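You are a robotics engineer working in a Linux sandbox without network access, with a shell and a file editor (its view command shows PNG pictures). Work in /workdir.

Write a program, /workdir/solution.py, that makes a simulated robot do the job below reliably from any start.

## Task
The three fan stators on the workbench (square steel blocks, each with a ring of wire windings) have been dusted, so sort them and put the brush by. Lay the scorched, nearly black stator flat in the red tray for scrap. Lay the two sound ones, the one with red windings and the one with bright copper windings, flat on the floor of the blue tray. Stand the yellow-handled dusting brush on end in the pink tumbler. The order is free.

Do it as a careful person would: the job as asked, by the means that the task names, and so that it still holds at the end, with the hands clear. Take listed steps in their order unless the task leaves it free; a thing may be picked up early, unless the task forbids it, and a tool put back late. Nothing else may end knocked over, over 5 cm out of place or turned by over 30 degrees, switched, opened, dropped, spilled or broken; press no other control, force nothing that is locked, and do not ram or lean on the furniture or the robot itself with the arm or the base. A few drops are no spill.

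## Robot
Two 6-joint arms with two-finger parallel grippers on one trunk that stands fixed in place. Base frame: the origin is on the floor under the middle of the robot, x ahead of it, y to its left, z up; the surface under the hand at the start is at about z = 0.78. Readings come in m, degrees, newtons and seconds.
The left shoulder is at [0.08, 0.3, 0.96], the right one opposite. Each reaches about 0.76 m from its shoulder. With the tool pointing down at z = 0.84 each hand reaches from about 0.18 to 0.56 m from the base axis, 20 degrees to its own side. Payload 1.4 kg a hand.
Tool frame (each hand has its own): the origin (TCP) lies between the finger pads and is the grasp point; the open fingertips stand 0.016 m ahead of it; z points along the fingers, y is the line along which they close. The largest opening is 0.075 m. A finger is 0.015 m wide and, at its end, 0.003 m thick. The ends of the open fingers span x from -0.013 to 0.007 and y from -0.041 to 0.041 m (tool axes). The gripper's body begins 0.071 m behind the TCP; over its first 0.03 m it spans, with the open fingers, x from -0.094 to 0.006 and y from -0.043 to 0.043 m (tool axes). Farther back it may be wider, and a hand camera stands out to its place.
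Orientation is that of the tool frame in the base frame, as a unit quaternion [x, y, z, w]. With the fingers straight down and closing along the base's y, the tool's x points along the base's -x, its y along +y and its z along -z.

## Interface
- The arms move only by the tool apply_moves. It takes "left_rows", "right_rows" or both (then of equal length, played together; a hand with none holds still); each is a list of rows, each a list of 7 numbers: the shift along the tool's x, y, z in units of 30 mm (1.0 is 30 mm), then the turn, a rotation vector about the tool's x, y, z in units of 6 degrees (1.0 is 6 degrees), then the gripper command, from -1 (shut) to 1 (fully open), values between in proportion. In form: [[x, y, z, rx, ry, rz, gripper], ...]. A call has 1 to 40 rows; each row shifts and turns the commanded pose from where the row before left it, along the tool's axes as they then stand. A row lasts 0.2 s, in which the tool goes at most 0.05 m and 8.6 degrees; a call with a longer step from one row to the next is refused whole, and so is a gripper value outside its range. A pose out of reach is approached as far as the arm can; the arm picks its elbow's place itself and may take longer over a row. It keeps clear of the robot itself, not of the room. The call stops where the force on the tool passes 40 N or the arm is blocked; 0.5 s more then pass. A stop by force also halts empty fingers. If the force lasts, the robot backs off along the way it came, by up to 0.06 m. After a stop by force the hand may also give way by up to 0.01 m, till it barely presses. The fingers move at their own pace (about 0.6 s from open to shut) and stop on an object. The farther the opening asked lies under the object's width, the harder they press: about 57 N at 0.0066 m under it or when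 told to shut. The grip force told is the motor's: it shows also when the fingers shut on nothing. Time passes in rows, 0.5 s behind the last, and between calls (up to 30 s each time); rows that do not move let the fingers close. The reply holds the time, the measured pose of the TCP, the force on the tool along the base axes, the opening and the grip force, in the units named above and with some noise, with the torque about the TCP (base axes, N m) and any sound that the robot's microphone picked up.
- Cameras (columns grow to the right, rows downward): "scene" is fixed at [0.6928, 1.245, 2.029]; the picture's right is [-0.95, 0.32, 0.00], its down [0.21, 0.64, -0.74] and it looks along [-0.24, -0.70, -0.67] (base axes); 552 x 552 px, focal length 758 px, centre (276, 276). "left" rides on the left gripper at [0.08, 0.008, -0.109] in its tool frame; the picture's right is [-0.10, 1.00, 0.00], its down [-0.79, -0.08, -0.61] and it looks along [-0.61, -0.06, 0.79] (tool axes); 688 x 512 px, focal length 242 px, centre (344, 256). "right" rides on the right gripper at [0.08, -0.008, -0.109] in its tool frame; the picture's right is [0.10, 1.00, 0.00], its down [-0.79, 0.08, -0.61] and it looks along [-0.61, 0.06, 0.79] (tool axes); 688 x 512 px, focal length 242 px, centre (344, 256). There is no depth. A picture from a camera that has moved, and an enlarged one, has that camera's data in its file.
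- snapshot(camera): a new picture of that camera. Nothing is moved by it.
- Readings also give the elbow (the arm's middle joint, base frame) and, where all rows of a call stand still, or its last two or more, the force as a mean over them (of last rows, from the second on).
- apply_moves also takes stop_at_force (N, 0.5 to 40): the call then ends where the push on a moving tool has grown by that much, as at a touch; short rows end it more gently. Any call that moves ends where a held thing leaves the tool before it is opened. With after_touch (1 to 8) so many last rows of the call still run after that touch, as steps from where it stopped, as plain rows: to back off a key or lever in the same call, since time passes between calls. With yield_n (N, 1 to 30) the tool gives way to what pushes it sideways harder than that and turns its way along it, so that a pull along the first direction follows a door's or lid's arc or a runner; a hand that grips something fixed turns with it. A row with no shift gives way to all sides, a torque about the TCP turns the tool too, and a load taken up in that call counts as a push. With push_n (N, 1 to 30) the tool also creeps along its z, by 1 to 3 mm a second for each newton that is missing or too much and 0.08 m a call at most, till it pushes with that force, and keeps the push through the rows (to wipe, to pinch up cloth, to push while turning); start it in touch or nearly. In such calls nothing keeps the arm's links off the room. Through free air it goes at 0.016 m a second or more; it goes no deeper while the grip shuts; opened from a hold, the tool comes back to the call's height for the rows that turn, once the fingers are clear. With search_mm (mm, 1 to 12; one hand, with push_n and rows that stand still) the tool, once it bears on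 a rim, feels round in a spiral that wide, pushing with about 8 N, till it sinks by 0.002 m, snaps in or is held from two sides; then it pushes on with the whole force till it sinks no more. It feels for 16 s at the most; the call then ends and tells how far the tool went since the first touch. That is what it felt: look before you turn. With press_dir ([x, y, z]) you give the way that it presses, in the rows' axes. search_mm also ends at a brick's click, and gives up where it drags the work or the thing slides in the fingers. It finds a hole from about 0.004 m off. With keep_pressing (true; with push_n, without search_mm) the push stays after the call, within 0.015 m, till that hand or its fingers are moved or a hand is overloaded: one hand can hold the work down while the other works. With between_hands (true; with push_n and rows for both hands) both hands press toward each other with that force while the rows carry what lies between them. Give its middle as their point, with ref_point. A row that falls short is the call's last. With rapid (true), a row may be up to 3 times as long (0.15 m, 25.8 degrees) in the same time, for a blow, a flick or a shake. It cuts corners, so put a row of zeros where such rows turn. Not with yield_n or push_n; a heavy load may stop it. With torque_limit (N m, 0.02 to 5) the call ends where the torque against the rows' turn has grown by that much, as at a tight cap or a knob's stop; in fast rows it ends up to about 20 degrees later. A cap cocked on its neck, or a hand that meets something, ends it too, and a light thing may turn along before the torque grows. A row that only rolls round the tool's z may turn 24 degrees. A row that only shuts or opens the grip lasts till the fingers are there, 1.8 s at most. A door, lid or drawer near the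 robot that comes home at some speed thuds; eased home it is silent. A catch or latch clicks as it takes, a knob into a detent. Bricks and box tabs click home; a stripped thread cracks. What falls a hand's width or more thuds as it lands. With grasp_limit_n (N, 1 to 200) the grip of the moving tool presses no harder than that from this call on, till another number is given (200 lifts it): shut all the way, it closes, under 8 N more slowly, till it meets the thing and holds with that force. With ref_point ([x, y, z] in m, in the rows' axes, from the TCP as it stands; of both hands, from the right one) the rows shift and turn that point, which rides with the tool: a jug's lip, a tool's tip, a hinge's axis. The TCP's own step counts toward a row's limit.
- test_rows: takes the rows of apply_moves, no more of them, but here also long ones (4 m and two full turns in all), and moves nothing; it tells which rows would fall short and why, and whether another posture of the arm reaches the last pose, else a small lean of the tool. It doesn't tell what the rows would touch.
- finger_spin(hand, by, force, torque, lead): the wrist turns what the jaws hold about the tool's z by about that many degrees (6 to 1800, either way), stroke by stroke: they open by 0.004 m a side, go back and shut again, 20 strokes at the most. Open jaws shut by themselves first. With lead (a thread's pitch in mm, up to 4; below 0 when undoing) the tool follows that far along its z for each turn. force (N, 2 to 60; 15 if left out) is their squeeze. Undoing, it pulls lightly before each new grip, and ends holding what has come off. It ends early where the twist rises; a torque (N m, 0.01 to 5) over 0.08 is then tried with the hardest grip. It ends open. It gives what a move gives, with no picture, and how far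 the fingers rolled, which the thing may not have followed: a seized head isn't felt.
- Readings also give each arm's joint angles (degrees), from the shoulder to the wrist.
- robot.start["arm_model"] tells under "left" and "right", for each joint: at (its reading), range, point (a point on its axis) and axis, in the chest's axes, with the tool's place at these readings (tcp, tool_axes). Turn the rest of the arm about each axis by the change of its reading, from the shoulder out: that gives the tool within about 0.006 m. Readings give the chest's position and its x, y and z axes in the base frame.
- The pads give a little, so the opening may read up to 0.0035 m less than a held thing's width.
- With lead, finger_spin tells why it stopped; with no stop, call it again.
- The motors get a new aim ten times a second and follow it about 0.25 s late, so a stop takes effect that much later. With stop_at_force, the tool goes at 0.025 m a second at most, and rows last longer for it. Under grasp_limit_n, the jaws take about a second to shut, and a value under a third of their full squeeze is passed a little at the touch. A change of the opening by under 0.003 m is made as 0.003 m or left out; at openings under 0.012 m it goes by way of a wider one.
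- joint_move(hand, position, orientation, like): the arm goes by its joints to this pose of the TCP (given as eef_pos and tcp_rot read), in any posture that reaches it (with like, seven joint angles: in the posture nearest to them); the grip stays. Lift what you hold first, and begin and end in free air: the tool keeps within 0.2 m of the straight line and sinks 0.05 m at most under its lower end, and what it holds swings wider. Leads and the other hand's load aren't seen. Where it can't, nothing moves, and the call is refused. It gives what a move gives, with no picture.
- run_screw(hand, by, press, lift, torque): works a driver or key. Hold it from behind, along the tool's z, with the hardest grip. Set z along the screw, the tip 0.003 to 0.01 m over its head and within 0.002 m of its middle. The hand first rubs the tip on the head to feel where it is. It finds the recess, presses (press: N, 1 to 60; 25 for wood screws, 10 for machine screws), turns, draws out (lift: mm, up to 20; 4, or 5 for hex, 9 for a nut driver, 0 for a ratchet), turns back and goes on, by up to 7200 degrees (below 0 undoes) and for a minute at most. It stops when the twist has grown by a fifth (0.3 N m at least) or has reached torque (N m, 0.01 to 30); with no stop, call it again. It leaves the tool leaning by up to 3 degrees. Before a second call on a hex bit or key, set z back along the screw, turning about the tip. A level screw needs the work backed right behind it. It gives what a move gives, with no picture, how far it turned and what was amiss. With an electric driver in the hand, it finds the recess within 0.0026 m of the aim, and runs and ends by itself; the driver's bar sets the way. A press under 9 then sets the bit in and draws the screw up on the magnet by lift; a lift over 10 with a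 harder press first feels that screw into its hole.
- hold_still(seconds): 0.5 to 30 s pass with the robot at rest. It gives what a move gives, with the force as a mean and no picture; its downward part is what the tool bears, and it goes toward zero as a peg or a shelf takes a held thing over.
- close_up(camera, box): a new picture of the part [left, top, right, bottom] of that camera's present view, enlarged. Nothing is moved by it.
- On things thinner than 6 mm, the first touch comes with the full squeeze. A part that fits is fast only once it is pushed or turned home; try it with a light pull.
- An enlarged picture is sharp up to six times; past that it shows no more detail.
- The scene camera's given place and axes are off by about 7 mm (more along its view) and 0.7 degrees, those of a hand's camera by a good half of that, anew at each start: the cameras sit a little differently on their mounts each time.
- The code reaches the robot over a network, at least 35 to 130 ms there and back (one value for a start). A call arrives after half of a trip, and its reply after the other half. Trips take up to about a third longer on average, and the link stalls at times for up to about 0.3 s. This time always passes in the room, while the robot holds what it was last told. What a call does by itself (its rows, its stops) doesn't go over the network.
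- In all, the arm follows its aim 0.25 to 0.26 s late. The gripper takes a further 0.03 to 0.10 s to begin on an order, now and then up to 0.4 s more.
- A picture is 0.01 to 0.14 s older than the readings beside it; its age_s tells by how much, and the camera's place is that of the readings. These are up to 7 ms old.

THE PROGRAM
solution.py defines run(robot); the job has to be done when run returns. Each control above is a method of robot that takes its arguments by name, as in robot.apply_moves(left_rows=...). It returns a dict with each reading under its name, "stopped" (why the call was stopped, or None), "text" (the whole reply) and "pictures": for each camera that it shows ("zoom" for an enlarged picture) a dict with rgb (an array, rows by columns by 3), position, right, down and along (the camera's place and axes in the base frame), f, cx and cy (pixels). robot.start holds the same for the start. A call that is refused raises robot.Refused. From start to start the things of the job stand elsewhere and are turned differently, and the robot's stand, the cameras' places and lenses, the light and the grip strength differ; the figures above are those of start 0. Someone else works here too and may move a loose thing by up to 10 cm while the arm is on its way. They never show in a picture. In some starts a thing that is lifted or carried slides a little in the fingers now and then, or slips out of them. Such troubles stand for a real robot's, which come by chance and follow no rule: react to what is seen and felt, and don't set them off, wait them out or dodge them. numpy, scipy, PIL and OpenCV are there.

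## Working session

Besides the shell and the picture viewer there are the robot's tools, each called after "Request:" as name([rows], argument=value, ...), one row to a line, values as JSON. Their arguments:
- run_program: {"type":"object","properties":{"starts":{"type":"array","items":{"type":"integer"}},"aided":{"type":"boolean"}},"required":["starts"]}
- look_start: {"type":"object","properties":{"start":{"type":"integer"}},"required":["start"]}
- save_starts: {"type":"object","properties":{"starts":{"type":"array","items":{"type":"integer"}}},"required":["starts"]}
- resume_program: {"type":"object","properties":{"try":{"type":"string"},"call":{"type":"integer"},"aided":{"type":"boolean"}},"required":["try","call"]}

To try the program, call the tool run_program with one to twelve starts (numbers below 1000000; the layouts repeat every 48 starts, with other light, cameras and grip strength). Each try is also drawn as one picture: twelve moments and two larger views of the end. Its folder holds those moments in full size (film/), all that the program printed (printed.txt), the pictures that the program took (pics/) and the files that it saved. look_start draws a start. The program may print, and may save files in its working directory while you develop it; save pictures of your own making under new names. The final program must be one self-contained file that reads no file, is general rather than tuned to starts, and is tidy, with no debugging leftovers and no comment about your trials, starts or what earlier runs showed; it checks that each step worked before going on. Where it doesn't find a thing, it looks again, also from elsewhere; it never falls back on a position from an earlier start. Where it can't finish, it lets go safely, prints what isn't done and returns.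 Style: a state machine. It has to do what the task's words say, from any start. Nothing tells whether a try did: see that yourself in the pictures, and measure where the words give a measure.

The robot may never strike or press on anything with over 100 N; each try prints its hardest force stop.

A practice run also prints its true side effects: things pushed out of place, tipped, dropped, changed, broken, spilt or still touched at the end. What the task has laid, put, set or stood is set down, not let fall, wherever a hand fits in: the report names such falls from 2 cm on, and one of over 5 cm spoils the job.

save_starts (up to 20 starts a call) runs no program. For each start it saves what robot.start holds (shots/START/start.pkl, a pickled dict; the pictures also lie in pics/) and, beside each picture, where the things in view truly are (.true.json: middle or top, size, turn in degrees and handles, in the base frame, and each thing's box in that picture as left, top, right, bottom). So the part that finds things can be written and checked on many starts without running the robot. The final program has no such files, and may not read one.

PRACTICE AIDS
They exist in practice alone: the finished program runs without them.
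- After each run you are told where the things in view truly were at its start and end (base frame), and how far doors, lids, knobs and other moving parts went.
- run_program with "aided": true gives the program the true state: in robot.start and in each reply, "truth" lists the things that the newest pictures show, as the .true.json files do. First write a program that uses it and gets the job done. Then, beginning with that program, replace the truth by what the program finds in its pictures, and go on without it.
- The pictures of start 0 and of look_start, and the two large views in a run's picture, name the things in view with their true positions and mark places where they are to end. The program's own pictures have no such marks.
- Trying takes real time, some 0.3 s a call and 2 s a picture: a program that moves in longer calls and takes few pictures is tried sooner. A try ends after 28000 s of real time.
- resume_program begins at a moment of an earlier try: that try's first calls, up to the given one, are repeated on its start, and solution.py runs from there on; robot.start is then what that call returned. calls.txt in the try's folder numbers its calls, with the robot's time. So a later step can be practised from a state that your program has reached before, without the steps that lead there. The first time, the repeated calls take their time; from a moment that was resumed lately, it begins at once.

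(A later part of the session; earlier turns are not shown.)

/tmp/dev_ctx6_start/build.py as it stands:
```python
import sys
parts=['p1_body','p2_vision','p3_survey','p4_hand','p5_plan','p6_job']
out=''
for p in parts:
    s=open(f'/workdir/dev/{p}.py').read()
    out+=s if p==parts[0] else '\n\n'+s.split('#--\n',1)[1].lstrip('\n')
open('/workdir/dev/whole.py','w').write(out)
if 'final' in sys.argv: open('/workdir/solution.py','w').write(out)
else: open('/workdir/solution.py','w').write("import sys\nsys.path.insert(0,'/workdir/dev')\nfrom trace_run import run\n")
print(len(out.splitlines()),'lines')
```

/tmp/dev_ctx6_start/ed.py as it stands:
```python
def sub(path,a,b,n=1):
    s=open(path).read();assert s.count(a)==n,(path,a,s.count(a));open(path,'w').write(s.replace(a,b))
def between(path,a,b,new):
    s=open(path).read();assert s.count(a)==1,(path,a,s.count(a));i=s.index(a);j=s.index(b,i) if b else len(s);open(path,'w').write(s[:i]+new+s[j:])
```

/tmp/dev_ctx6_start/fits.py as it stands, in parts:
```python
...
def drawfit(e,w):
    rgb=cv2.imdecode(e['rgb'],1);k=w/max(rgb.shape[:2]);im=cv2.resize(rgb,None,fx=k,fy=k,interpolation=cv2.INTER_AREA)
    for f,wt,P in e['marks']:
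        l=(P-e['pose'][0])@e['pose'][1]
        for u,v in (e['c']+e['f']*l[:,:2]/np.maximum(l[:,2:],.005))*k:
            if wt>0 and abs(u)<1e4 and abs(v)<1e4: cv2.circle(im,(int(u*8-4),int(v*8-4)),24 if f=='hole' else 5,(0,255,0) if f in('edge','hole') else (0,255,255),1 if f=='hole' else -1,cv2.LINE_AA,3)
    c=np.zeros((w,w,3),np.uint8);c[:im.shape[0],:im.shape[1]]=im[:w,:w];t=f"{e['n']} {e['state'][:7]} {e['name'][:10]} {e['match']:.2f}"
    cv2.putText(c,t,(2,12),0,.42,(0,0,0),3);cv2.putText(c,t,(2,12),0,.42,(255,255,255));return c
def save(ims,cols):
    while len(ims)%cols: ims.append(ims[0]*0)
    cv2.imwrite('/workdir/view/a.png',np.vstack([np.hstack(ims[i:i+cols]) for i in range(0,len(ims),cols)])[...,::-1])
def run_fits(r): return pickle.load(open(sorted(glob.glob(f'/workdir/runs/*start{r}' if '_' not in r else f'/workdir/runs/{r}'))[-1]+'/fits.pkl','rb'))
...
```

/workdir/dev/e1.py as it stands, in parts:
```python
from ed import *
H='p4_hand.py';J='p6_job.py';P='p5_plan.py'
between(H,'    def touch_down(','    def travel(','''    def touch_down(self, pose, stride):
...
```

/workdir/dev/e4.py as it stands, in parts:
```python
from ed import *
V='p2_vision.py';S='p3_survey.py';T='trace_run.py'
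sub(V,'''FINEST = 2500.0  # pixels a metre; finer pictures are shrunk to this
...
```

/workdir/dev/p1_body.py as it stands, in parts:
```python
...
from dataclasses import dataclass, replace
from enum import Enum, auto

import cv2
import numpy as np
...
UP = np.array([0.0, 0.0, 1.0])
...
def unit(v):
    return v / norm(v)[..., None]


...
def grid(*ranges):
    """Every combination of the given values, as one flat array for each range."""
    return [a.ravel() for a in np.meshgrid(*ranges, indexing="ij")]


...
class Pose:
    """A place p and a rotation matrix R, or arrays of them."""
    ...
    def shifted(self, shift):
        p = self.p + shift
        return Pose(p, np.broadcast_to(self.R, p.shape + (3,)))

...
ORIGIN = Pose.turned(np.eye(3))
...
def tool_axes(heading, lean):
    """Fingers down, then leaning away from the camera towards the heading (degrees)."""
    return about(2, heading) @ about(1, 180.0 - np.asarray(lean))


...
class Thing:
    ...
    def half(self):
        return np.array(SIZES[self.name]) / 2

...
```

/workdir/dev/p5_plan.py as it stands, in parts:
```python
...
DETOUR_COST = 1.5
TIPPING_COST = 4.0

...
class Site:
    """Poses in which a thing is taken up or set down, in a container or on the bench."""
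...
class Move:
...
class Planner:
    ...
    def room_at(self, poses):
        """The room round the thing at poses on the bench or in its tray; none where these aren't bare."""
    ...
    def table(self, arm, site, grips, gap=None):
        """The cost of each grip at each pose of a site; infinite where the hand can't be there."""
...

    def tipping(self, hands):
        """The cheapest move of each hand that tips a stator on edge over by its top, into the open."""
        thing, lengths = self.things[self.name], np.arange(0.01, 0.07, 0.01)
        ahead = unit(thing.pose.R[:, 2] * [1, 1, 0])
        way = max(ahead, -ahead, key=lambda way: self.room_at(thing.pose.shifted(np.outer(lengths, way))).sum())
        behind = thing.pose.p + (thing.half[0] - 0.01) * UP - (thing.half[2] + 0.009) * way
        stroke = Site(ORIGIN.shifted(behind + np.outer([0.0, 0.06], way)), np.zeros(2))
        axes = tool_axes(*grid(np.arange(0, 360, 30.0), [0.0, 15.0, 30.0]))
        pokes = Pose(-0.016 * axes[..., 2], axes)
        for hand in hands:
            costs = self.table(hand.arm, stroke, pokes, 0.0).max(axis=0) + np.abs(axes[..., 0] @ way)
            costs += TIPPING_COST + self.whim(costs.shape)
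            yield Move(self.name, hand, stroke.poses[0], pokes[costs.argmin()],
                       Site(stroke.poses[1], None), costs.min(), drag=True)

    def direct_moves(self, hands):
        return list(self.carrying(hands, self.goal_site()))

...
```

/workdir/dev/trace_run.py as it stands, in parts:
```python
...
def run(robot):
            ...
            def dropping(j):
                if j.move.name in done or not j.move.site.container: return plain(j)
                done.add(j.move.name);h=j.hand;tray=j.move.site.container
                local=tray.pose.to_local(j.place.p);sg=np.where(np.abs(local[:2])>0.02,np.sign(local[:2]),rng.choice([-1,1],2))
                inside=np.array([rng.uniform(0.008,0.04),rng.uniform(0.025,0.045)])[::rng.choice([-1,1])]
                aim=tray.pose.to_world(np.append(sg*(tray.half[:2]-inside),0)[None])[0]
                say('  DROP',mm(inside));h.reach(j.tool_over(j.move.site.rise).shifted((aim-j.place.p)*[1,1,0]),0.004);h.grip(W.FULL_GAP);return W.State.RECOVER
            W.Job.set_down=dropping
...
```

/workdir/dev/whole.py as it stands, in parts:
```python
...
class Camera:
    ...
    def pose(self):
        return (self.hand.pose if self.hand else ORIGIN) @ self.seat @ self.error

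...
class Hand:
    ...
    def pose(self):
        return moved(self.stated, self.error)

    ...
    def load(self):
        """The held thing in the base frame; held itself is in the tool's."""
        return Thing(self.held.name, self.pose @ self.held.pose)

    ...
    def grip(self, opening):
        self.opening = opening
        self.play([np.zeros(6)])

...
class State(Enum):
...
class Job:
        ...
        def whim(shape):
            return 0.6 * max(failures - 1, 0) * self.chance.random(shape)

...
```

Request:
run_program(starts=[288,289,290,291,292,293], aided=true)

```text
start 288: the program ran to its end; ended at 532 s after 580 calls; force stops 0; side effects: stator b scorched was dropped, not set down; scorched fan stator was let fall 6 cm into its place; red fan stator was let fall 3 cm into its place; copper fan stator was let fall 4 cm into its place; picture: runs/040_start288/film.png
truly, at the start (base frame, m): scorched fan stator middle [0.282, 0.1, 0.802], turned 95.0 degrees; red tray top [0.392, 0.32, 0.783], turned -19.0 degrees; red fan stator middle [0.474, -0.136, 0.799], turned 117.0 degrees; blue tray top [0.333, -0.278, 0.783], turned -178.0 degrees; copper fan stator middle [0.516, -0.028, 0.804], turned -141.0 degrees; yellow dusting brush middle [0.388, -0.1, 0.785], turned -86.0 degrees; pink tumbler middle [0.496, 0.123, 0.829], turned -73.0 degrees; red tray middle [0.392, 0.32, 0.805], turned -19.0 degrees; blue tray middle [0.333, -0.278, 0.794], turned -178.0 degrees; stator bolt middle [0.517, 0.35, 0.783], turned -130.0 degrees; fan rotor middle [0.567, 0.251, 0.796], turned -70.0 degrees; fan regulator board middle [0.58, -0.375, 0.788], turned -86.0 degrees; fan capacitor middle [0.55, 0.54, 0.787],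 turned -30.0 degrees; hank of copper wire middle [0.715, -0.145, 0.786], turned -80.0 degrees; hank of burnt wire middle [0.745, -0.225, 0.786], turned -80.0 degrees; lead of the bench iron middle [0.725, -0.449, 0.786]
truly, at the end (base frame, m): scorched fan stator middle [0.381, 0.357, 0.814], turned 177.0 degrees; red tray top [0.391, 0.351, 0.783], turned -19.0 degrees; red fan stator middle [0.408, -0.273, 0.802], turned 179.0 degrees; blue tray top [0.352, -0.268, 0.783], turned -178.0 degrees; copper fan stator middle [0.321, -0.238, 0.806], turned -9.0 degrees; yellow dusting brush middle [0.388, -0.1, 0.785], turned -86.0 degrees; pink tumbler middle [0.496, 0.123, 0.829], turned -73.0 degrees; red tray middle [0.391, 0.351, 0.805], turned -19.0 degrees; blue tray middle [0.352, -0.268, 0.794], turned -178.0 degrees
truly, parts that move: bench scale tare button slides from 0 (shut) to 2 (open) mm: -0 at the start, -0 to -0 on the way, -0 at the end; test key slides from 0 (shut) to 2 (open) mm: -0 at the start, -0 to -0 on the way, -0 at the end; tester power key slides from 0 (shut) to 2 (open) mm: -0 at the start, -0 to -0 on the way, -0 at the end
Not done: the scorched stator is not in the red tray; the brush is not in the tumbler
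calls 580 t 517.8 real 524 tries {'brush': 99, 'scorched stator': 8, 'red stator': 2, 'copper stator': 1}

start 289: the program ran to its end; ended at 687 s after 672 calls; force stops 0; side effects: red fan stator was let fall 3 cm into its place; copper fan stator was let fall 3 cm into its place; picture: runs/040_start289/film.png
truly, at the start (base frame, m): scorched fan stator middle [0.337, 0.067, 0.802], turned -135.0 degrees; red tray top [0.388, 0.266, 0.783], turned -66.0 degrees; red fan stator middle [0.541, -0.166, 0.799], turned -50.0 degrees; blue tray top [0.348, -0.242, 0.783], turned 100.0 degrees; copper fan stator middle [0.572, 0.017, 0.804], turned 103.0 degrees; yellow dusting brush middle [0.328, -0.06, 0.785], turned 0.0 degrees; pink tumbler middle [0.553, 0.134, 0.829], turned 103.0 degrees; red tray middle [0.388, 0.266, 0.805], turned -66.0 degrees; blue tray middle [0.348, -0.242, 0.794], turned 100.0 degrees; stator bolt middle [0.517, 0.35, 0.783], turned -130.0 degrees; fan rotor middle [0.567, 0.251, 0.796], turned -70.0 degrees; fan regulator board middle [0.58, -0.375, 0.788], turned -86.0 degrees; stator bolt middle [0.585, 0.383, 0.783], turned -60.0 degrees; stator bolt middle [0.563, 0.447, 0.783], turned 20.0 degrees; stator bolt middle [0.599, 0.475, 0.783], turned -15.0 degrees; fan capacitor middle [0.55, 0.54, 0.787], turned -30.0 degrees
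truly, at the end (base frame, m): scorched fan stator middle [0.371, 0.292, 0.814], turned 118.0 degrees; red tray top [0.389, 0.258, 0.783], turned -69.0 degrees; red fan stator middle [0.325, -0.287, 0.802], turned 101.0 degrees; blue tray top [0.358, -0.264, 0.783], turned 101.0 degrees; copper fan stator middle [0.387, -0.196, 0.814], turned -83.0 degrees; yellow dusting brush middle [0.305, -0.038, 0.785], turned 58.0 degrees; pink tumbler middle [0.553, 0.134, 0.829], turned 103.0 degrees; blue tray middle [0.358, -0.264, 0.794], turned 101.0 degrees; red tray middle [0.389, 0.258, 0.805], turned -69.0 degrees
truly, parts that move: bench scale tare button slides from 0 (shut) to 2 (open) mm: -0 at the start, -0 to -0 on the way, -0 at the end; test key slides from 0 (shut) to 2 (open) mm: -0 at the start, -0 to -0 on the way, -0 at the end; tester power key slides from 0 (shut) to 2 (open) mm: -0 at the start, -0 to -0 on the way, -0 at the end
Stopped in CARRY: Stopped('stopped in row 8 (right hand): the held thing left the tool; the commanded pose is now the measured one')
Stopped in CARRY: Stopped('stopped in row 10 (right hand): the held thing left the tool; the commanded pose is now the measured one')
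Stopped in LIFT: Stopped('stopped in row 8 (right hand): the held thing left the tool; the commanded pose is now the measured one')
Not done: the scorched stator is not in the red tray; the copper stator is not in the blue tray; the brush is not in the tumbler
calls 672 t 682.3 real 555 tries {'brush': 99, 'scorched stator': 8, 'red stator': 4, 'copper stator': 8}

start 290: the program ran to its end; ended at 314 s after 332 calls; force stops 0; side effects: stator b scorched was dropped, not set down; scorched fan stator was let fall 7 cm into its place; red fan stator was let fall 4 cm into its place; copper fan stator was let fall 3 cm into its place; picture: runs/040_start290/film.png
truly, at the start (base frame, m): scorched fan stator middle [0.348, -0.047, 0.802], turned -64.0 degrees; red tray top [0.387, 0.26, 0.783], turned 34.0 degrees; red fan stator middle [0.627, -0.253, 0.799], turned 136.0 degrees; blue tray top [0.385, -0.352, 0.783], turned 170.0 degrees; copper fan stator middle [0.614, -0.136, 0.804], turned 113.0 degrees; yellow dusting brush middle [0.386, -0.167, 0.785], turned 10.0 degrees; pink tumbler middle [0.491, -0.035, 0.829], turned -114.0 degrees; red tray middle [0.387, 0.26, 0.805], turned 34.0 degrees; blue tray middle [0.385, -0.352, 0.794], turned 170.0 degrees; stator bolt middle [0.567, 0.3, 0.783], turned -130.0 degrees; fan rotor middle [0.617, 0.201, 0.796], turned -70.0 degrees; stator bolt middle [0.635, 0.333, 0.783], turned -60.0 degrees; fan regulator board middle [0.63, -0.425, 0.788], turned -86.0 degrees; fan capacitor middle [0.6, 0.49, 0.787], turned -30.0 degrees; hank of copper wire middle [0.765, -0.195, 0.786], turned -80.0 degrees; hank of burnt wire middle [0.795, -0.275, 0.786], turned -80.0 degrees
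truly, at the end (base frame, m): scorched fan stator middle [0.367, 0.258, 0.805], turned 33.0 degrees; red tray top [0.367, 0.263, 0.783], turned 40.0 degrees; red fan stator middle [0.48, -0.388, 0.802], turned -169.0 degrees; blue tray top [0.429, -0.375, 0.783], turned 173.0 degrees; copper fan stator middle [0.414, -0.401, 0.806], turned -94.0 degrees; yellow dusting brush middle [0.386, -0.167, 0.785], turned 10.0 degrees; pink tumbler middle [0.491, -0.035, 0.829], turned -114.0 degrees; blue tray middle [0.429, -0.375, 0.794], turned 173.0 degrees; red tray middle [0.367, 0.263, 0.805], turned 40.0 degrees
truly, parts that move: bench scale tare button slides from 0 (shut) to 2 (open) mm: -0 at the start, -0 to -0 on the way, -0 at the end; test key slides from 0 (shut) to 2 (open) mm: -0 at the start, -0 to -0 on the way, -0 at the end; tester power key slides from 0 (shut) to 2 (open) mm: -0 at the start, -0 to -0 on the way, -0 at the end
Stopped in LIFT: Stopped('stopped in row 8 (right hand): the held thing left the tool; the commanded pose is now the measured one')
Not done: the brush is not in the tumbler
calls 332 t 311.2 real 260 tries {'brush': 99, 'scorched stator': 1, 'red stator': 4, 'copper stator': 1}

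start 291: the program ran to its end; ended at 386 s after 383 calls; force stops 0; side effects: copper fan stator was let fall 4 cm into its place; picture: runs/040_start291/film.png
truly, at the start (base frame, m): scorched fan stator middle [0.417, 0.078, 0.802], turned 105.0 degrees; red tray top [0.484, 0.355, 0.783], turned -98.0 degrees; red fan stator middle [0.604, -0.202, 0.799], turned 144.0 degrees; blue tray top [0.417, -0.231, 0.783], turned -84.0 degrees; copper fan stator middle [0.571, -0.098, 0.804], turned -13.0 degrees; yellow dusting brush middle [0.495, 0.032, 0.785], turned -84.0 degrees; pink tumbler middle [0.603, 0.046, 0.829], turned 11.0 degrees; blue tray middle [0.417, -0.231, 0.794], turned -84.0 degrees; red tray middle [0.484, 0.355, 0.805], turned -98.0 degrees; stator bolt middle [0.617, 0.35, 0.783], turned -130.0 degrees; fan rotor middle [0.667, 0.251, 0.796], turned -70.0 degrees; fan regulator board middle [0.68, -0.375, 0.788], turned -86.0 degrees; fan capacitor middle [0.65, 0.54, 0.787], turned -30.0 degrees
truly, at the end (base frame, m): scorched fan stator middle [0.496, 0.378, 0.805], turned 180.0 degrees; red tray top [0.488, 0.378, 0.783], turned -91.0 degrees; red fan stator middle [0.385, -0.23, 0.802], turned 105.0 degrees; copper fan stator middle [0.45, -0.214, 0.806], turned -89.0 degrees; yellow dusting brush middle [0.495, 0.032, 0.785], turned -84.0 degrees; pink tumbler middle [0.603, 0.046, 0.829], turned 11.0 degrees; red tray middle [0.488, 0.378, 0.805], turned -91.0 degrees
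truly, parts that move: test key slides from 0 (shut) to 2 (open) mm: -0 at the start, -0 to -0 on the way, -0 at the end; bench scale tare button slides from 0 (shut) to 2 (open) mm: -0 at the start, -0 to -0 on the way, -0 at the end; tester power key slides from 0 (shut) to 2 (open) mm: -0 at the start, -0 to -0 on the way, -0 at the end
Stopped in CARRY: Stopped('stopped in row 11 (left hand): the held thing left the tool; the commanded pose is now the measured one')
Stopped in LIFT: Stopped('stopped in row 8 (left hand): the held thing left the tool; the commanded pose is now the measured one')
Stopped in LIFT: Stopped('stopped in row 10 (left hand): the held thing left the tool; the commanded pose is now the measured one')
Not done: the brush is not in the tumbler
calls 383 t 383.8 real 293 tries {'brush': 99, 'scorched stator': 7, 'red stator': 2, 'copper stator': 1}

start 292: the program ran to its end; ended at 398 s after 402 calls; force stops 0; side effects: red fan stator was let fall 3 cm into its place; copper fan stator was let fall 4 cm into its place; picture: runs/040_start292/film.png
truly, at the start (base frame, m): scorched fan stator middle [0.414, 0.036, 0.802], turned -1.0 degrees; red tray top [0.428, 0.27, 0.783], turned 84.0 degrees; red fan stator middle [0.572, -0.128, 0.799], turned -97.0 degrees; blue tray top [0.413, -0.413, 0.783], turned 90.0 degrees; copper fan stator middle [0.55, -0.001, 0.804], turned 92.0 degrees; yellow dusting brush middle [0.412, -0.11, 0.785], turned 73.0 degrees; pink tumbler middle [0.623, 0.089, 0.829], turned 71.0 degrees; red tray middle [0.428, 0.27, 0.805], turned 84.0 degrees; blue tray middle [0.413, -0.413, 0.794], turned 90.0 degrees; stator bolt middle [0.617, 0.3, 0.783], turned -130.0 degrees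; fan rotor middle [0.667, 0.201, 0.796], turned -70.0 degrees; stator bolt middle [0.663, 0.397, 0.783], turned 20.0 degrees; stator bolt middle [0.685, 0.333, 0.783], turned -60.0 degrees; fan regulator board middle [0.68, -0.425, 0.788], turned -86.0 degrees; hank of copper wire middle [0.815, -0.195, 0.786], turned -80.0 degrees
truly, at the end (base frame, m): scorched fan stator middle [0.441, 0.282, 0.805], turned 172.0 degrees; red tray top [0.442, 0.287, 0.783], turned 82.0 degrees; red fan stator middle [0.358, -0.474, 0.802], turned 173.0 degrees; blue tray top [0.392, -0.414, 0.783], turned 87.0 degrees; copper fan stator middle [0.369, -0.412, 0.806], turned -10.0 degrees; yellow dusting brush middle [0.412, -0.11, 0.785], turned 73.0 degrees; pink tumbler middle [0.623, 0.089, 0.829], turned 71.0 degrees; blue tray middle [0.392, -0.414, 0.794], turned 87.0 degrees
truly, parts that move: test key slides from 0 (shut) to 2 (open) mm: -0 at the start, -0 to -0 on the way, -0 at the end; tester power key slides from 0 (shut) to 2 (open) mm: -0 at the start, -0 to -0 on the way, -0 at the end
Not done: the brush is not in the tumbler
calls 402 t 395.3 real 288 tries {'brush': 99, 'scorched stator': 4, 'red stator': 3, 'copper stator': 1}

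start 293: the program ran to its end; ended at 500 s after 504 calls; force stops 2, the hardest at 41 N; side effects: tray scrap was pushed out of place; tray good was pushed out of place; stator b scorched was dropped, not set down; scorched fan stator was let fall 5 cm into its place; picture: runs/040_start293/film.png
truly, at the start (base frame, m): scorched fan stator middle [0.42, 0.135, 0.802], turned -135.0 degrees; red tray top [0.416, 0.296, 0.783], turned -134.0 degrees; red fan stator middle [0.528, -0.094, 0.799], turned -56.0 degrees; blue tray top [0.425, -0.325, 0.783], turned -178.0 degrees; copper fan stator middle [0.627, -0.07, 0.804], turned 34.0 degrees; yellow dusting brush middle [0.402, -0.043, 0.785], turned 43.0 degrees; pink tumbler middle [0.632, 0.109, 0.829], turned -18.0 degrees; red tray middle [0.416, 0.296, 0.805], turned -134.0 degrees; blue tray middle [0.425, -0.325, 0.794], turned -178.0 degrees; stator bolt middle [0.567, 0.35, 0.783], turned -130.0 degrees; fan rotor middle [0.617, 0.251, 0.796], turned -70.0 degrees; fan regulator board middle [0.63, -0.375, 0.788], turned -86.0 degrees; stator bolt middle [0.635, 0.383, 0.783], turned -60.0 degrees; fan capacitor middle [0.6, 0.54, 0.787], turned -30.0 degrees; hank of copper wire middle [0.765, -0.145, 0.786], turned -80.0 degrees; hank of burnt wire middle [0.795, -0.225, 0.786], turned -80.0 degrees
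truly, at the end (base frame, m): scorched fan stator middle [0.537, 0.336, 0.818], turned 46.0 degrees; red tray top [0.489, 0.335, 0.783], turned -134.0 degrees; red fan stator middle [0.558, -0.325, 0.802], turned -89.0 degrees; blue tray top [0.491, -0.345, 0.783], turned -179.0 degrees; copper fan stator middle [0.465, -0.349, 0.806], turned 90.0 degrees; yellow dusting brush middle [0.402, -0.043, 0.785], turned 43.0 degrees; pink tumbler middle [0.632, 0.109, 0.829], turned -18.0 degrees; blue tray middle [0.491, -0.345, 0.794], turned -179.0 degrees
truly, parts that move: test key slides from 0 (shut) to 2 (open) mm: -0 at the start, -0 to -0 on the way, -0 at the end; tester power key slides from 0 (shut) to 2 (open) mm: -0 at the start, -0 to -0 on the way, -0 at the end; bench scale tare button slides from 0 (shut) to 2 (open) mm: -0 at the start, -0 to -0 on the way, -0 at the end
Stopped in CARRY: Stopped('stopped in row 5 (left hand): the held thing left the tool; the commanded pose is now the measured one')
Stopped in SET_DOWN: Stopped('stopped in row 1 (right hand): the force on the tool passed its limit at 41 N (the readings are from after the stop); the commanded pose is now the measured one')
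Stopped in SET_DOWN: Stopped('stopped in row 3 (right hand): the force on the tool passed its limit at 40 N (the readings are from after the stop); the commanded pose is now the measured one')
Stopped in LIFT: Stopped('stopped in row 8 (right hand): the held thing left the tool; the commanded pose is now the measured one')
Not done: the scorched stator is not in the red tray; the brush is not in the tumbler
calls 504 t 488.2 real 423 tries {'brush': 99, 'scorched stator': 8, 'red stator': 1, 'copper stator': 3}
```

```bash
cd /workdir/dev; python3 brief.py '040*' | sed -e 's/<STOP stopped in row [0-9]* ([a-z]* hand): the held[^>]*>/SLIP/g' -e 's/ [0-9]*fit:[a-z]*[0-9.-]*//g' -e 's/ s[TF]\[[^]]*\]//g' | cut -c1-250
```

```text
== 040_start288

13 scorched l 0.5 0  to red | g619 38REC 39CAR t-8/-17 REL[-12,10,9] 62sightF:scorched 90found7s:scost[-2,-1]tilt90
90 red r 0.8 0  to blue | 94sightF:red 94REC 135found7s:scost[-1,-1]tilt90
135 copper r 1.5 25  to blue | g624 162REC 164CAR 168CAR t-7/-18 REL[-68,26,0] 191sightF:copper 229found7s:scost[2,-2]tilt88
229 red r 2.0 5  to blue | g598 253REC 254CAR t-6/-18 REL[9,-11,0] 300found7s:scost[-1,-1]tilt90
300 scorched l 4.1 30 [-8,0,14] DRAG [-5,-60] to None | g 327found7s:scost[-2,-1]tilt90
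327 scorched l 5.9 0 [0,0,16] DRAG [6,60] to None | g 369found7s:scost[-2,-1]tilt90
369 scorched l 4.0 30 [-8,0,14] DRAG [3,-60] to None | g 411found7s:scost[-2,-2]tilt90
411 scorched l 5.8 0 [0,0,16] DRAG [-1,60] to None | g 455found7s:scost[-2,-1]tilt90
455 scorched l 4.0 30 [-8,0,14] DRAG [1,-60] to None | g 497found7s:scost[-2,-1]tilt90
497 scorched l 5.8 0 [0,0,16] DRAG [1,60] to None | g 538found7s:scost[-2,-3]tilt90
538 scorched l 5.8 0 [0,0,16] DRAG [1,60] to None | g 580found7s:scost[-2,-1]tilt90
== 040_start289

13 scorched l 0.5 0  to red | g619 36REC 37CAR t-11/-28 REL[6,-15,9] 63sightF:scorched 74found7s:scost[0,-3]tilt90
74 red r 1.0 20  to blue | 78sightF:red 78REC 90found7s:scost[-1,-3]tilt90
90 red r 1.7 5  to blue | g598 115REC 116CAR 126settleF[-3,-3,-8][-1,1,0] 127<force [-2. -1. 33.] q [ -1.  14.   0. 124.  40.  96.  80.]> 128<force [-2. -1. 34.] q [ -1.  14.   0. 124.  40.  95.  80.]> 129<force [-3. -1. 37.] q [ -1.  15.   0. 124.  
195 red r 1.7 3  to blue | g368 204REC 219found7s:scost[-1,-3]tilt90,redst[-2,2]tilt90
219 scorched l 4.2 0 [0,0,16] DRAG [-37,47] to None | g 242found7s:scost[-1,-3]tilt90,redst[-2,2]tilt90
242 red r 4.2 30 [-7,-4,14] DRAG [-17,58] to None | g 263found7s:scost[-1,-3]tilt90
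263 copper r 2.9 40  to blue | g621 279SLIP 279REC 291found7s:scost[-1,-3]tilt90
291 copper r 2.7 30  to blue | g619 306SLIP 306REC 319found7s:scost[-1,-3]tilt90
319 copper r 3.0 0  to blue | g621 334SLIP 334REC 346found7s:scost[-1,-3]tilt90
346 copper r 3.1 0  to None | g619 t-1/-6 REL[2,-7,2] 383found7s:scost[-1,-3]tilt90
383 copper r 1.4 5  to blue | g621 405REC 406CAR t-6/-17 REL[6,7,7] 436sightF:copper 449found7s:scost[-1,-3]tilt90,copst[-3,1]tilt90
449 copper r 4.2 30 [0,-8,14] DRAG [-58,-14] to None | g 472found7s:scost[-1,-3]tilt90,copst[-2,1]tilt90
472 copper r 4.1 30 [0,-8,14] DRAG [59,8] to None | g 497found7s:scost[-1,-3]tilt90,copst[-2,0]tilt90
497 copper r 4.1 30 [0,-8,14] DRAG [60,7] to None | g 520found7s:scost[-1,-3]tilt90,copst[-3,0]tilt90
520 scorched l 5.7 0 [0,0,16] DRAG [30,-52] to None | g 546found7s:scost[0,-4]tilt90,copst[-3,0]tilt90
546 scorched l 4.1 0 [0,0,16] DRAG [-31,51] to None | g 569found7s:scost[0,-3]tilt90,copst[-3,0]tilt90
569 scorched l 5.8 0 [0,0,16] DRAG [29,-53] to None | g 595found7s:scost[0,-3]tilt90,copst[-3,0]tilt90
595 scorched l 4.0 0 [0,0,16] DRAG [-31,52] to None | g 621found7s:scost[0,-3]tilt90,copst[-3,0]tilt90
621 scorched l 5.8 0 [0,0,16] DRAG [30,-52] to None | g 648found7s:scost[-1,-3]tilt90,copst[-3,-1]tilt90
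648 scorched l 4.0 0 [0,0,16] DRAG [-30,52] to None | g 672found7s:scost[0,-4]tilt90,copst[-3,-1]tilt90
== 040_start290
 14found6s: 33found6l:redst[51,-66],copst[16,-22],brubr[-2,-12]
34 scorched l 0.5 0  to red | g62 54REC 55CAR 59CAR t-6/-12 REL[9,-14,0]
98 red r 1.8 40  to blue | g599 115SLIP 115REC
125 copper r 1.8 35  to blue | g625 150REC 152CAR 156CAR 171settleF[-15,1,-10][0,4,0] t19/-28 174REC 176CAR 180CAR t4/-18 REL[-42,-25,0] 203sightF:copper
214 red r 4.6 40  to blue | g599 240REC 242CAR t-19/-30 REL[-7,-38,11] 272sightF:red 285found7s:redst[0,-2]tilt32
285 red r 3.1 13  to blue | g368 297REC 309found7s:redst[0,-2]tilt72
309 red r 4.0 15 [-4,0,15] DRAG [0,60] to None | g
== 040_start291

13 scorched l 0.5 0  to red | g62 26SLIP 26REC
39 scorched l 1.4 20  to red | g62 49SLIP 49REC
59 red r 1.7 35  to blue | g598 88REC 89CAR 105settleF[-6,-4,-28][-3,3,0] t-7/-28 REL[4,-28,11] 112sightF:red 124found7s:redst[2,0]tilt90
124 scorched l 2.6 5  to red | g62 148REC 149CAR 150load[-20,-1,14][0,60,1]gap0.075 153load[-20,-1,14][0,60,1]gap0.075 t-34/-42 REL[-3,161,-10] 168sightF:scorched 185found7s:redst[2,0]tilt90
185 red r 4.1 30 [-4,7,14] DRAG [-49,-34] to None | g
209 scorched l 4.6 20 [-7,0,28] DRAG [-29,-8] to None | g t-15/-26
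233 scorched l 4.3 20 [-7,0,28] DRAG [-29,-8] to None | g t-15/-32
261 scorched l 2.4 10  to red | g617 273SLIP 273REC
283 scorched l 3.1 10  to red | g617 t-2/-6 REL[-1,1,0]
319 copper r 5.6 30 [-16,0,4]  to blue | g626 338load[5,-2,4][1,13,0]gap0.0623 344load[5,-2,4][1,13,0]gap0.0623 351REC 353CAR 354load[5,-2,4][1,13,0]gap0.075 357load[5,-2,4][1,13,0]gap0.075 358CAR 359load[5,-2,4][1,13,0]gap0.075 361load[5,-2,4][1,13,
== 040_start292

13 scorched l 0.5 5  to red | g618 39REC 40CAR t19/-12 53REC 54CAR 66settleF[-2,0,-14][-1,1,0] 67<force [-2. -1. 30.] q [ 12.  27.   0. 103.  49.  87. -88.]> 68<force [ 1. -4. 29.] q [ 13.  27.   0. 103.  49.  88. -88.]> 69<force [-0. -3. 33.] q [ 13
136 red r 1.3 30  to blue | g601 160REC 161CAR t1/-11 REL[-38,-25,10] 188sightF:red 200found7s:redst[-2,-1]tilt37
200 red r 2.6 22  to blue | 210settleF[-4,2,0][1,1,0] 210REC 223found7s:redst[-2,-1]tilt37
223 red r 3.5 25  to blue | 239settleF[6,-2,-2][-1,-2,0] g643 241REC
251 copper r 1.0 40  to blue | g623 277REC 278CAR t-18/-29 REL[-26,-17,0] 309sightF:copper
318 scorched l 4.2 20 [-7,-2,28] DRAG [21,21] to None | g t-22/-34
342 scorched l 4.2 20 [-7,-2,28] DRAG [21,21] to None | g t-17/-27
366 scorched l 3.4 20 [-16,0,4]  to red | g619 t0/-6 REL[-1,4,0]
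== 040_start293

13 scorched l 0.5 0  to red | g619 26SLIP 26REC
36 red r 1.1 20  to blue | g6 62REC 63CAR t5/-27 REL[12,29,0] 84sightF:red
93 copper r 1.3 45  to blue | g621 120REC 122CAR 130load[5,1,-47][-1,0,1]gap0.075 133CAR 134load[5,1,-47][-1,0,1]gap0.075 140settleF[-21,-1,-18][0,6,0] 141load[5,1,-47][-1,0,1]gap0.075 150settleF[-24,-3,-23][-1,7,0] 150CAR 151load[5,1,-47][-1,0,1]gap
249 scorched l 1.9 25  to red | g619 270REC 271CAR 275CAR 284settleF[-3,-2,-39][-1,1,1] t53/-9 287REC 288CAR 292CAR t-8/-20 REL[48,1,13] 310sightF:scorched 324found7s:scost[6,-10]tilt90
324 copper r 2.0 0  to blue | g619 337SLIP 337REC 349found7s:scost[6,-10]tilt90
349 copper r 2.8 0  to blue | g619 t3/-6 REL[-2,-5,1] 399found7s:scost[6,-11]tilt90
399 scorched l 6.3 30 [-4,-7,14] DRAG [-42,43] to None | 402sightF:scorched 402REC 414found7s:scost[6,-10]tilt90
414 scorched l 6.4 30 [-4,-7,14] DRAG [-43,42] to None | 417sightF:scorched 417REC 430found7s:scost[6,-10]tilt90
430 scorched l 6.5 30 [-4,-7,14] DRAG [-43,42] to None | 433sightF:scorched 433REC 445found7s:scost[6,-11]tilt90
445 scorched l 6.9 30 [-4,-7,14] DRAG [-43,41] to None | 448sightF:scorched 448REC 461found7s:scost[8,-8]tilt83
461 scorched l 6.5 30 [-7,-4,14] DRAG [43,-42] to None | 464sightF:scorched 464REC 476found7s:scost[5,-8]tilt76
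476 scorched l 8.6 30 [-4,-7,14] DRAG [-43,42] to None | 479sightF:scorched 479REC 504found7s:scost[6,-11]tilt90
```

```bash
cd /workdir/dev; python3 - <<'E'
from fits import *
import pickle
for r,nm in(('040_start288','scorched'),('040_start289','scorched'),('040_start289','copper')):
    F=[e for e in run_fits(r) if nm in e['name'] and e['state']=='survey' and len(e['guess'])==1 and e['n']>(280 if r[-1]=='8' else 430)]
    print(r,nm,[(e['n'],(np.array(e['truth']['centre'])*1000).round().astype(int).tolist()) for e in F])
for n,s,f,q in pickle.load(open('/workdir/runs/040_start288/forces.pkl','rb')):
    if 300<=n<=345 and s=='drag': print(n,s,f,q)
F=[e for e in run_fits('040_start288') if e['state']=='approach' and e['n']>300]
save([drawfit(e,370) for e in F[:8]],4)
E
sed -n '/^300/,/^345/p' /workdir/runs/040_start288/trace.txt | cut -c1-170
```

```text
040_start288 scorched [(299, [376, 327, 814]), (326, [376, 280, 814]), (368, [376, 323, 814]), (410, [380, 278, 814]), (454, [379, 316, 814]), (496, [382, 276, 814]), (537, [382, 316, 814]), (579, [381, 357, 814])]
040_start289 scorched [(448, [371, 284, 814]), (471, [371, 284, 814]), (496, [371, 284, 814]), (519, [371, 284, 814]), (545, [391, 249, 814]), (568, [371, 286, 814]), (594, [391, 250, 814]), (620, [370, 287, 814]), (647, [390, 253, 814]), (671, [371, 292, 814])]
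040_start289 copper [(448, [349, -203, 814]), (471, [306, -210, 814]), (496, [347, -203, 814]), (519, [387, -196, 814]), (545, [387, -196, 814]), (568, [387, -196, 814]), (594, [387, -196, 814]), (620, [387, -196, 814]), (647, [387, -196, 814]), (671, [387, -196, 814])]
308 drag [3.1, 1.4, 0.4] [-13.2, -2.6, 0.0, 133.5, 16.8, 82.1, -9.3]
309 drag [0.4, 0.9, 2.7] [-13.1, 1.1, 0.0, 138.0, 8.2, 82.3, -9.3]
310 drag [-0.1, 0.6, 2.4] [-13.1, 2.3, 0.0, 138.1, 7.3, 82.3, -9.5]
311 drag [2.9, 2.3, 1.2] [-0.8, 0.4, 0.0, 140.5, 5.4, 90.2, 0.3]
312 drag [0.7, 0.8, -2.6] [-0.9, -7.1, 0.0, 130.6, 23.5, 90.4, 0.3]
337 drag [-0.4, -0.1, -1.4] [9.9, 24.5, 0.0, 97.2, 58.4, 93.1, 10.7]
338 drag [-0.2, 0.0, 2.6] [10.0, 26.0, 0.0, 101.1, 51.2, 93.1, 10.8]
339 drag [-6.6, 0.1, 0.6] [9.8, 27.9, 0.0, 101.3, 51.8, 92.9, 10.7]
340 drag [-7.9, -2.2, 1.4] [1.0, 27.9, 0.0, 101.3, 51.7, 92.0, 2.0]
341 drag [0.5, -0.3, -2.3] [1.0, 24.1, 0.0, 92.1, 65.8, 91.7, 2.0]
300 256.6   found scene tumtu[-2,1] redtr[-3,-2] blutr[0,3] redst[-1,3] copst[0,3] scost[-1,-1]tilt90 brubr[-1,3]
300 256.6 SEARCH
300 256.6 CHOOSE
300 256.6   move scorched stator left cost 4.1 lean 30 grip [-8,0,14] DRAG [-5,-60] to None
300 256.6 APPROACH
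303 276.9   fit scorched stator 0.66 d [19,0,-2]
303 276.9   sight scorched stator True err [-14,-4,4][2,3,1]
306 279.3   fit scorched stator 0.76 d [-1,-1,3]
306 279.3   sight scorched stator True err [-12,-2,0][1,3,-1]
307 280.4 DRAG
308 281.8   gap 0.0
312 289.9 SURVEY
327 293.3   found scene tumtu[-2,0] redtr[-3,-2] blutr[-1,3] redst[-1,3] copst[0,3] scost[-2,-1]tilt90 brubr[-1,3]
327 293.3 SEARCH
327 293.3 CHOOSE
327 293.3   move scorched stator left cost 5.9 lean 0 grip [0,0,16] DRAG [6,60] to None
327 293.3 APPROACH
330 305.3   fit scorched stator 0.67 d [10,0,-2]
330 305.3   sight scorched stator True err [-11,5,4][-3,0,-1]
333 307.6   fit scorched stator 0.65 d [-1,1,-1]
333 307.6   sight scorched stator True err [-10,4,4][-3,0,-1]
336 310.4 DRAG
337 311.6   gap 0.0
341 319.8 SURVEY
369 323.5   found scene tumtu[-2,1] redtr[-3,-2] blutr[0,3] redst[-1,3] copst[0,3] scost[-2,-1]tilt90 brubr[-1,2]
369 323.5 SEARCH
369 323.5 CHOOSE
369 323.5   move scorched stator left cost 4.0 lean 30 grip [-8,0,14] DRAG [3,-60] to None
369 323.5 APPROACH
372 344.2   fit scorched stator 0.61 d [18,0,-1]
372 344.2   sight scorched stator True err [-13,0,3][0,3,0]
375 346.5   fit scorched stator 0.68 d [0,-1,3]
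375 346.5   sight scorched stator True err [-11,0,-1][1,3,-2]
378 349.3 DRAG
379 350.5   gap 0.0
383 358.6 SURVEY
411 361.9   found scene tumtu[-2,0] redtr[-3,-2] blutr[0,3] redst[-1,3] copst[0,3] scost[-2,-2]tilt90 brubr[-1,2]
411 361.9 SEARCH
411 361.9 CHOOSE
411 361.9   move scorched stator left cost 5.8 lean 0 grip [0,0,16] DRAG [-1,60] to None
411 361.9 APPROACH
414 383.4   fit scorched stator 0.68 d [10,0,-1]
414 383.4   sight scorched stator True err [-8,1,2][-1,1,1]
416 385.8   settle True [1,0,3][0,0,0] trim [-2,0,-4][1,1,0]
417 385.8   fit scorched stator 0.63 d [-1,0,0]
417 385.8   sight scorched stator True err [-8,3,2][-2,0,-1]
421 389.4 DRAG
422 390.6   gap 0.0
427 399.8 SURVEY
455 403.2   found scene tumtu[-2,1] redtr[-3,-2] blutr[-1,3] redst[-1,3] copst[0,3] scost[-2,-1]tilt90 brubr[-1,3]
455 403.2 SEARCH
455 403.2 CHOOSE
455 403.2   move scorched stator left cost 4.0 lean 30 grip [-8,0,14] DRAG [1,-60] to None
455 403.2 APPROACH
458 423.9   fit scorched stator 0.68 d [12,1,3]
458 423.9   sight scorched stator True err [-15,-4,-3][2,-1,2]
461 426.2   fit scorched stator 0.68 d [-1,-2,-1]
461 426.2   sight scorched stator True err [-13,-2,-2][1,-1,1]
464 429.0 DRAG
465 430.2   gap 0.0
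469 438.6 SURVEY
497 442.0   found scene tumtu[-2,0] redtr[-3,-2] blutr[-1,3] redst[-1,3] copst[0,3] scost[-2,-1]tilt90 brubr[-1,3]
497 442.0 SEARCH
497 442.0 CHOOSE
497 442.0   move scorched stator left cost 5.8 lean 0 grip [0,0,16] DRAG [1,60] to None
497 442.0 APPROACH
500 462.6   fit scorched stator 0.70 d [11,1,-3]
500 462.6   sight scorched stator True err [-11,3,5][-3,0,0]
501 464.1   settle True [-1,0,-2][0,0,0] trim [0,0,0][0,0,0]
502 464.1   fit scorched stator 0.69 d [-2,0,1]
502 464.1   sight scorched stator True err [-10,4,4][-3,-1,1]
505 466.8 DRAG
506 468.2   gap 0.0
510 476.4 SURVEY
538 480.0   found scene tumtu[-2,1] redtr[-2,-2] blutr[-1,3] redst[-1,3] copst[0,3] scost[-2,-3]tilt90 brubr[-1,3]
538 480.0 SEARCH
538 480.0 CHOOSE
538 480.0   move scorched stator left cost 5.8 lean 0 grip [0,0,16] DRAG [1,60] to None
538 480.0 APPROACH
541 499.5   fit scorched stator 0.69 d [10,3,-3]
541 499.5   sight scorched stator True err [-9,-1,4][-1,0,2]
544 501.8   fit scorched stator 0.64 d [-1,0,0]
544 501.8   sight scorched stator True err [-9,-1,4][-1,-2,4]
547 504.5 DRAG
548 506.0   gap 0.0
550 508.9   settle True [1,0,2][0,0,0] trim [-3,0,-3][0,1,0]
552 514.2 SURVEY
580 517.8   found scene tumtu[-2,0] redtr[-3,-2] blutr[-1,3] redst[-1,3] copst[0,3] scost[-2,-1]tilt90 brubr[-1,2]
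580 517.8 SEARCH
580 517.8 CHOOSE
```

View /workdir/view/a.png

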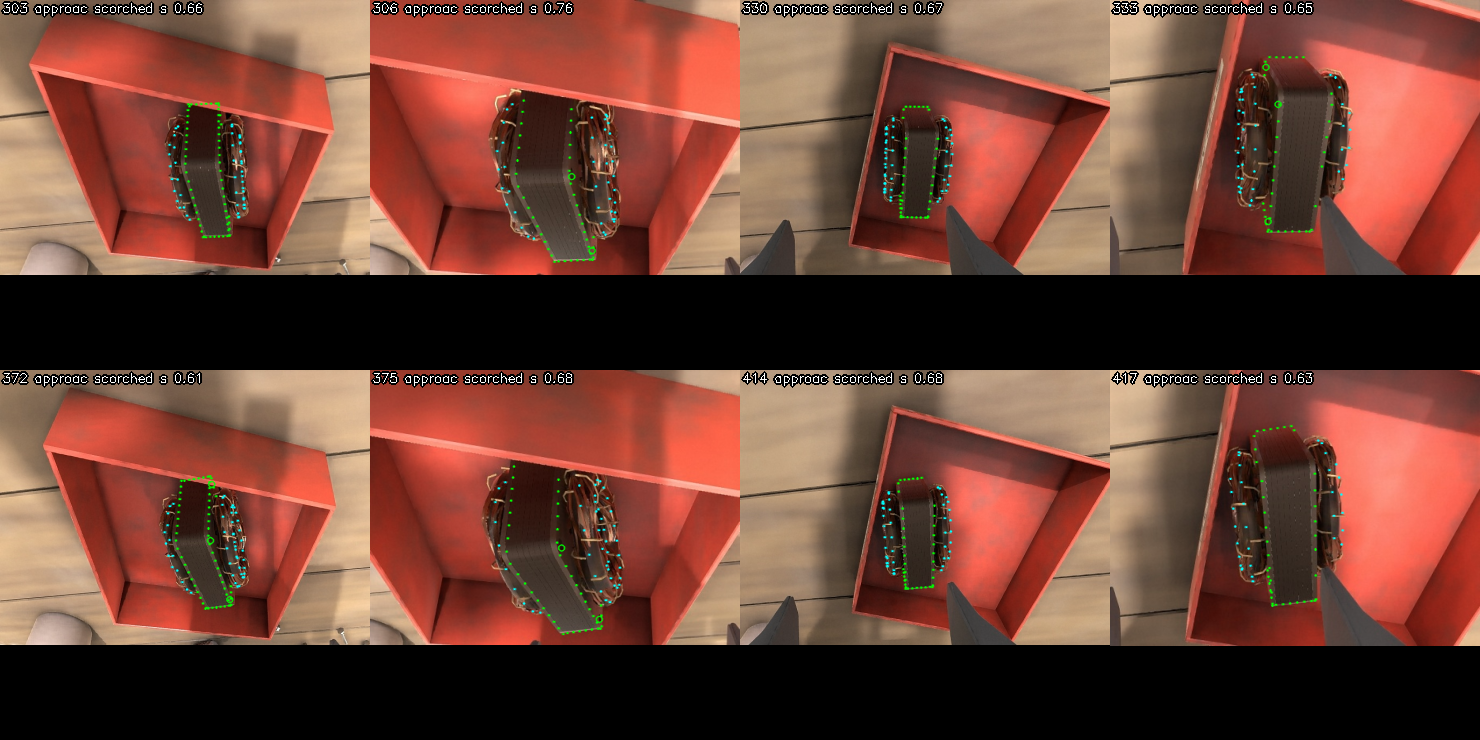

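```bash
cd /workdir/dev; python3 - <<'E'
from ed import *
between('p5_plan.py','    def tipping','    def direct_moves','''    def tipping(self, hands):
        """Moves that tip a stator on edge over: the fingertips set in behind its top and rise with it."""
        thing = self.things[self.name]
        top, ahead = thing.pose.p + thing.half[0] * UP, unit(thing.pose.R[:, 2] * [1, 1, 0])
        axes = tool_axes(*grid(np.arange(0, 360, 30.0), [0.0, 15.0, 30.0]))
        pokes = Pose(-0.016 * axes[..., 2], axes)
        for hand, way, depth in product(hands, (ahead, -ahead), (0.02, 0.01)):
            room = self.room_at(thing.pose.shifted(np.outer(np.arange(0.01, 0.07, 0.01), way)))
            tips = top + np.outer([-thing.half[2] - 0.009, 0.024], way) + np.outer([-depth, 0.008], UP)
            stroke = Site(ORIGIN.shifted(tips), np.zeros(2))
            costs = self.table(hand.arm, stroke, pokes, 0.0).max(axis=0) + np.abs(axes[..., 0] @ way)
            costs += TIPPING_COST + 6 * (room <= 0).mean() - 50 * depth + self.whim(costs.shape)
            yield Move(self.name, hand, stroke.poses[0], pokes[costs.argmin()],
                       Site(stroke.poses[1], None), costs.min(), drag=True)

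''')
sub('p5_plan.py','TIPPING_COST = 4.0','TIPPING_COST = 5.0')
sub('p1_body.py','from enum import Enum, auto\n','from enum import Enum, auto\nfrom itertools import product\n')
sub('trace_run.py',"h.grip(W.FULL_GAP);return W.State.RECOVER","h.grip(W.FULL_GAP);j.clues[h.held.name]=h.pose.p;h.held=None;return W.State.RECOVER")
from fits import *
F=[e for e in run_fits('040_start289') if 'red st' in e['name'] and 192<=e['n']<=203 and len(e['guess'])<3]
F+=[e for e in run_fits('040_start290') if 'red st' in e['name'] and 282<=e['n']<=309 and len(e['guess'])<3]
F+=[e for e in run_fits('040_start293') if 'sco' in e['name'] and 396<=e['n']<=418 and len(e['guess'])<3]
for e in F: print(e['n'],e['state'],(e['p']-e['truth']['centre']).round(3),e['truth']['centre'],e['R'][:,2].round(2),e['R'][2].round(2))
save([drawfit(e,300) for e in F[:15]],5)
E
python3 build.py
```

```text
194 survey [-0.005  0.001 -0.004] [0.337, -0.315, 0.812] [-0.1   0.49  0.86] [0.1  0.49 0.86]
198 approach [0.004 0.002 0.007] [0.337, -0.315, 0.812] [-0.15  0.51  0.85] [0.06 0.52 0.85]
200 approach [-0.004  0.002 -0.001] [0.337, -0.315, 0.812] [-0.1   0.5   0.86] [0.09 0.5  0.86]
284 survey [-0.001 -0.001 -0.003] [0.475, -0.418, 0.813] [0.05 0.53 0.84] [-0.01  0.54  0.84]
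288 approach [ 0.     0.001 -0.   ] [0.475, -0.418, 0.813] [0.06 0.54 0.84] [0.01 0.54 0.84]
291 approach [-0.001 -0.001 -0.   ] [0.475, -0.419, 0.813] [0.06 0.54 0.84] [-0.02  0.54  0.84]
308 survey [-0.001 -0.001 -0.005] [0.485, -0.423, 0.816] [ 0.    0.95 -0.3 ] [-0.09  0.95 -0.3 ]
398 survey [ 0.005 -0.012 -0.006] [0.537, 0.336, 0.818] [-0.7   0.71  0.08] [-0.03  1.    0.08]
402 approach [ 0.013 -0.005 -0.01 ] [0.537, 0.336, 0.818] [-0.74  0.67  0.06] [0.04 1.   0.06]
413 survey [ 0.008 -0.009 -0.001] [0.537, 0.336, 0.818] [-0.71  0.7   0.11] [0.08 0.99 0.11]
417 approach [ 0.008 -0.007 -0.001] [0.537, 0.336, 0.818] [-0.8   0.59  0.08] [-0.03  1.    0.08]
1928 lines
```

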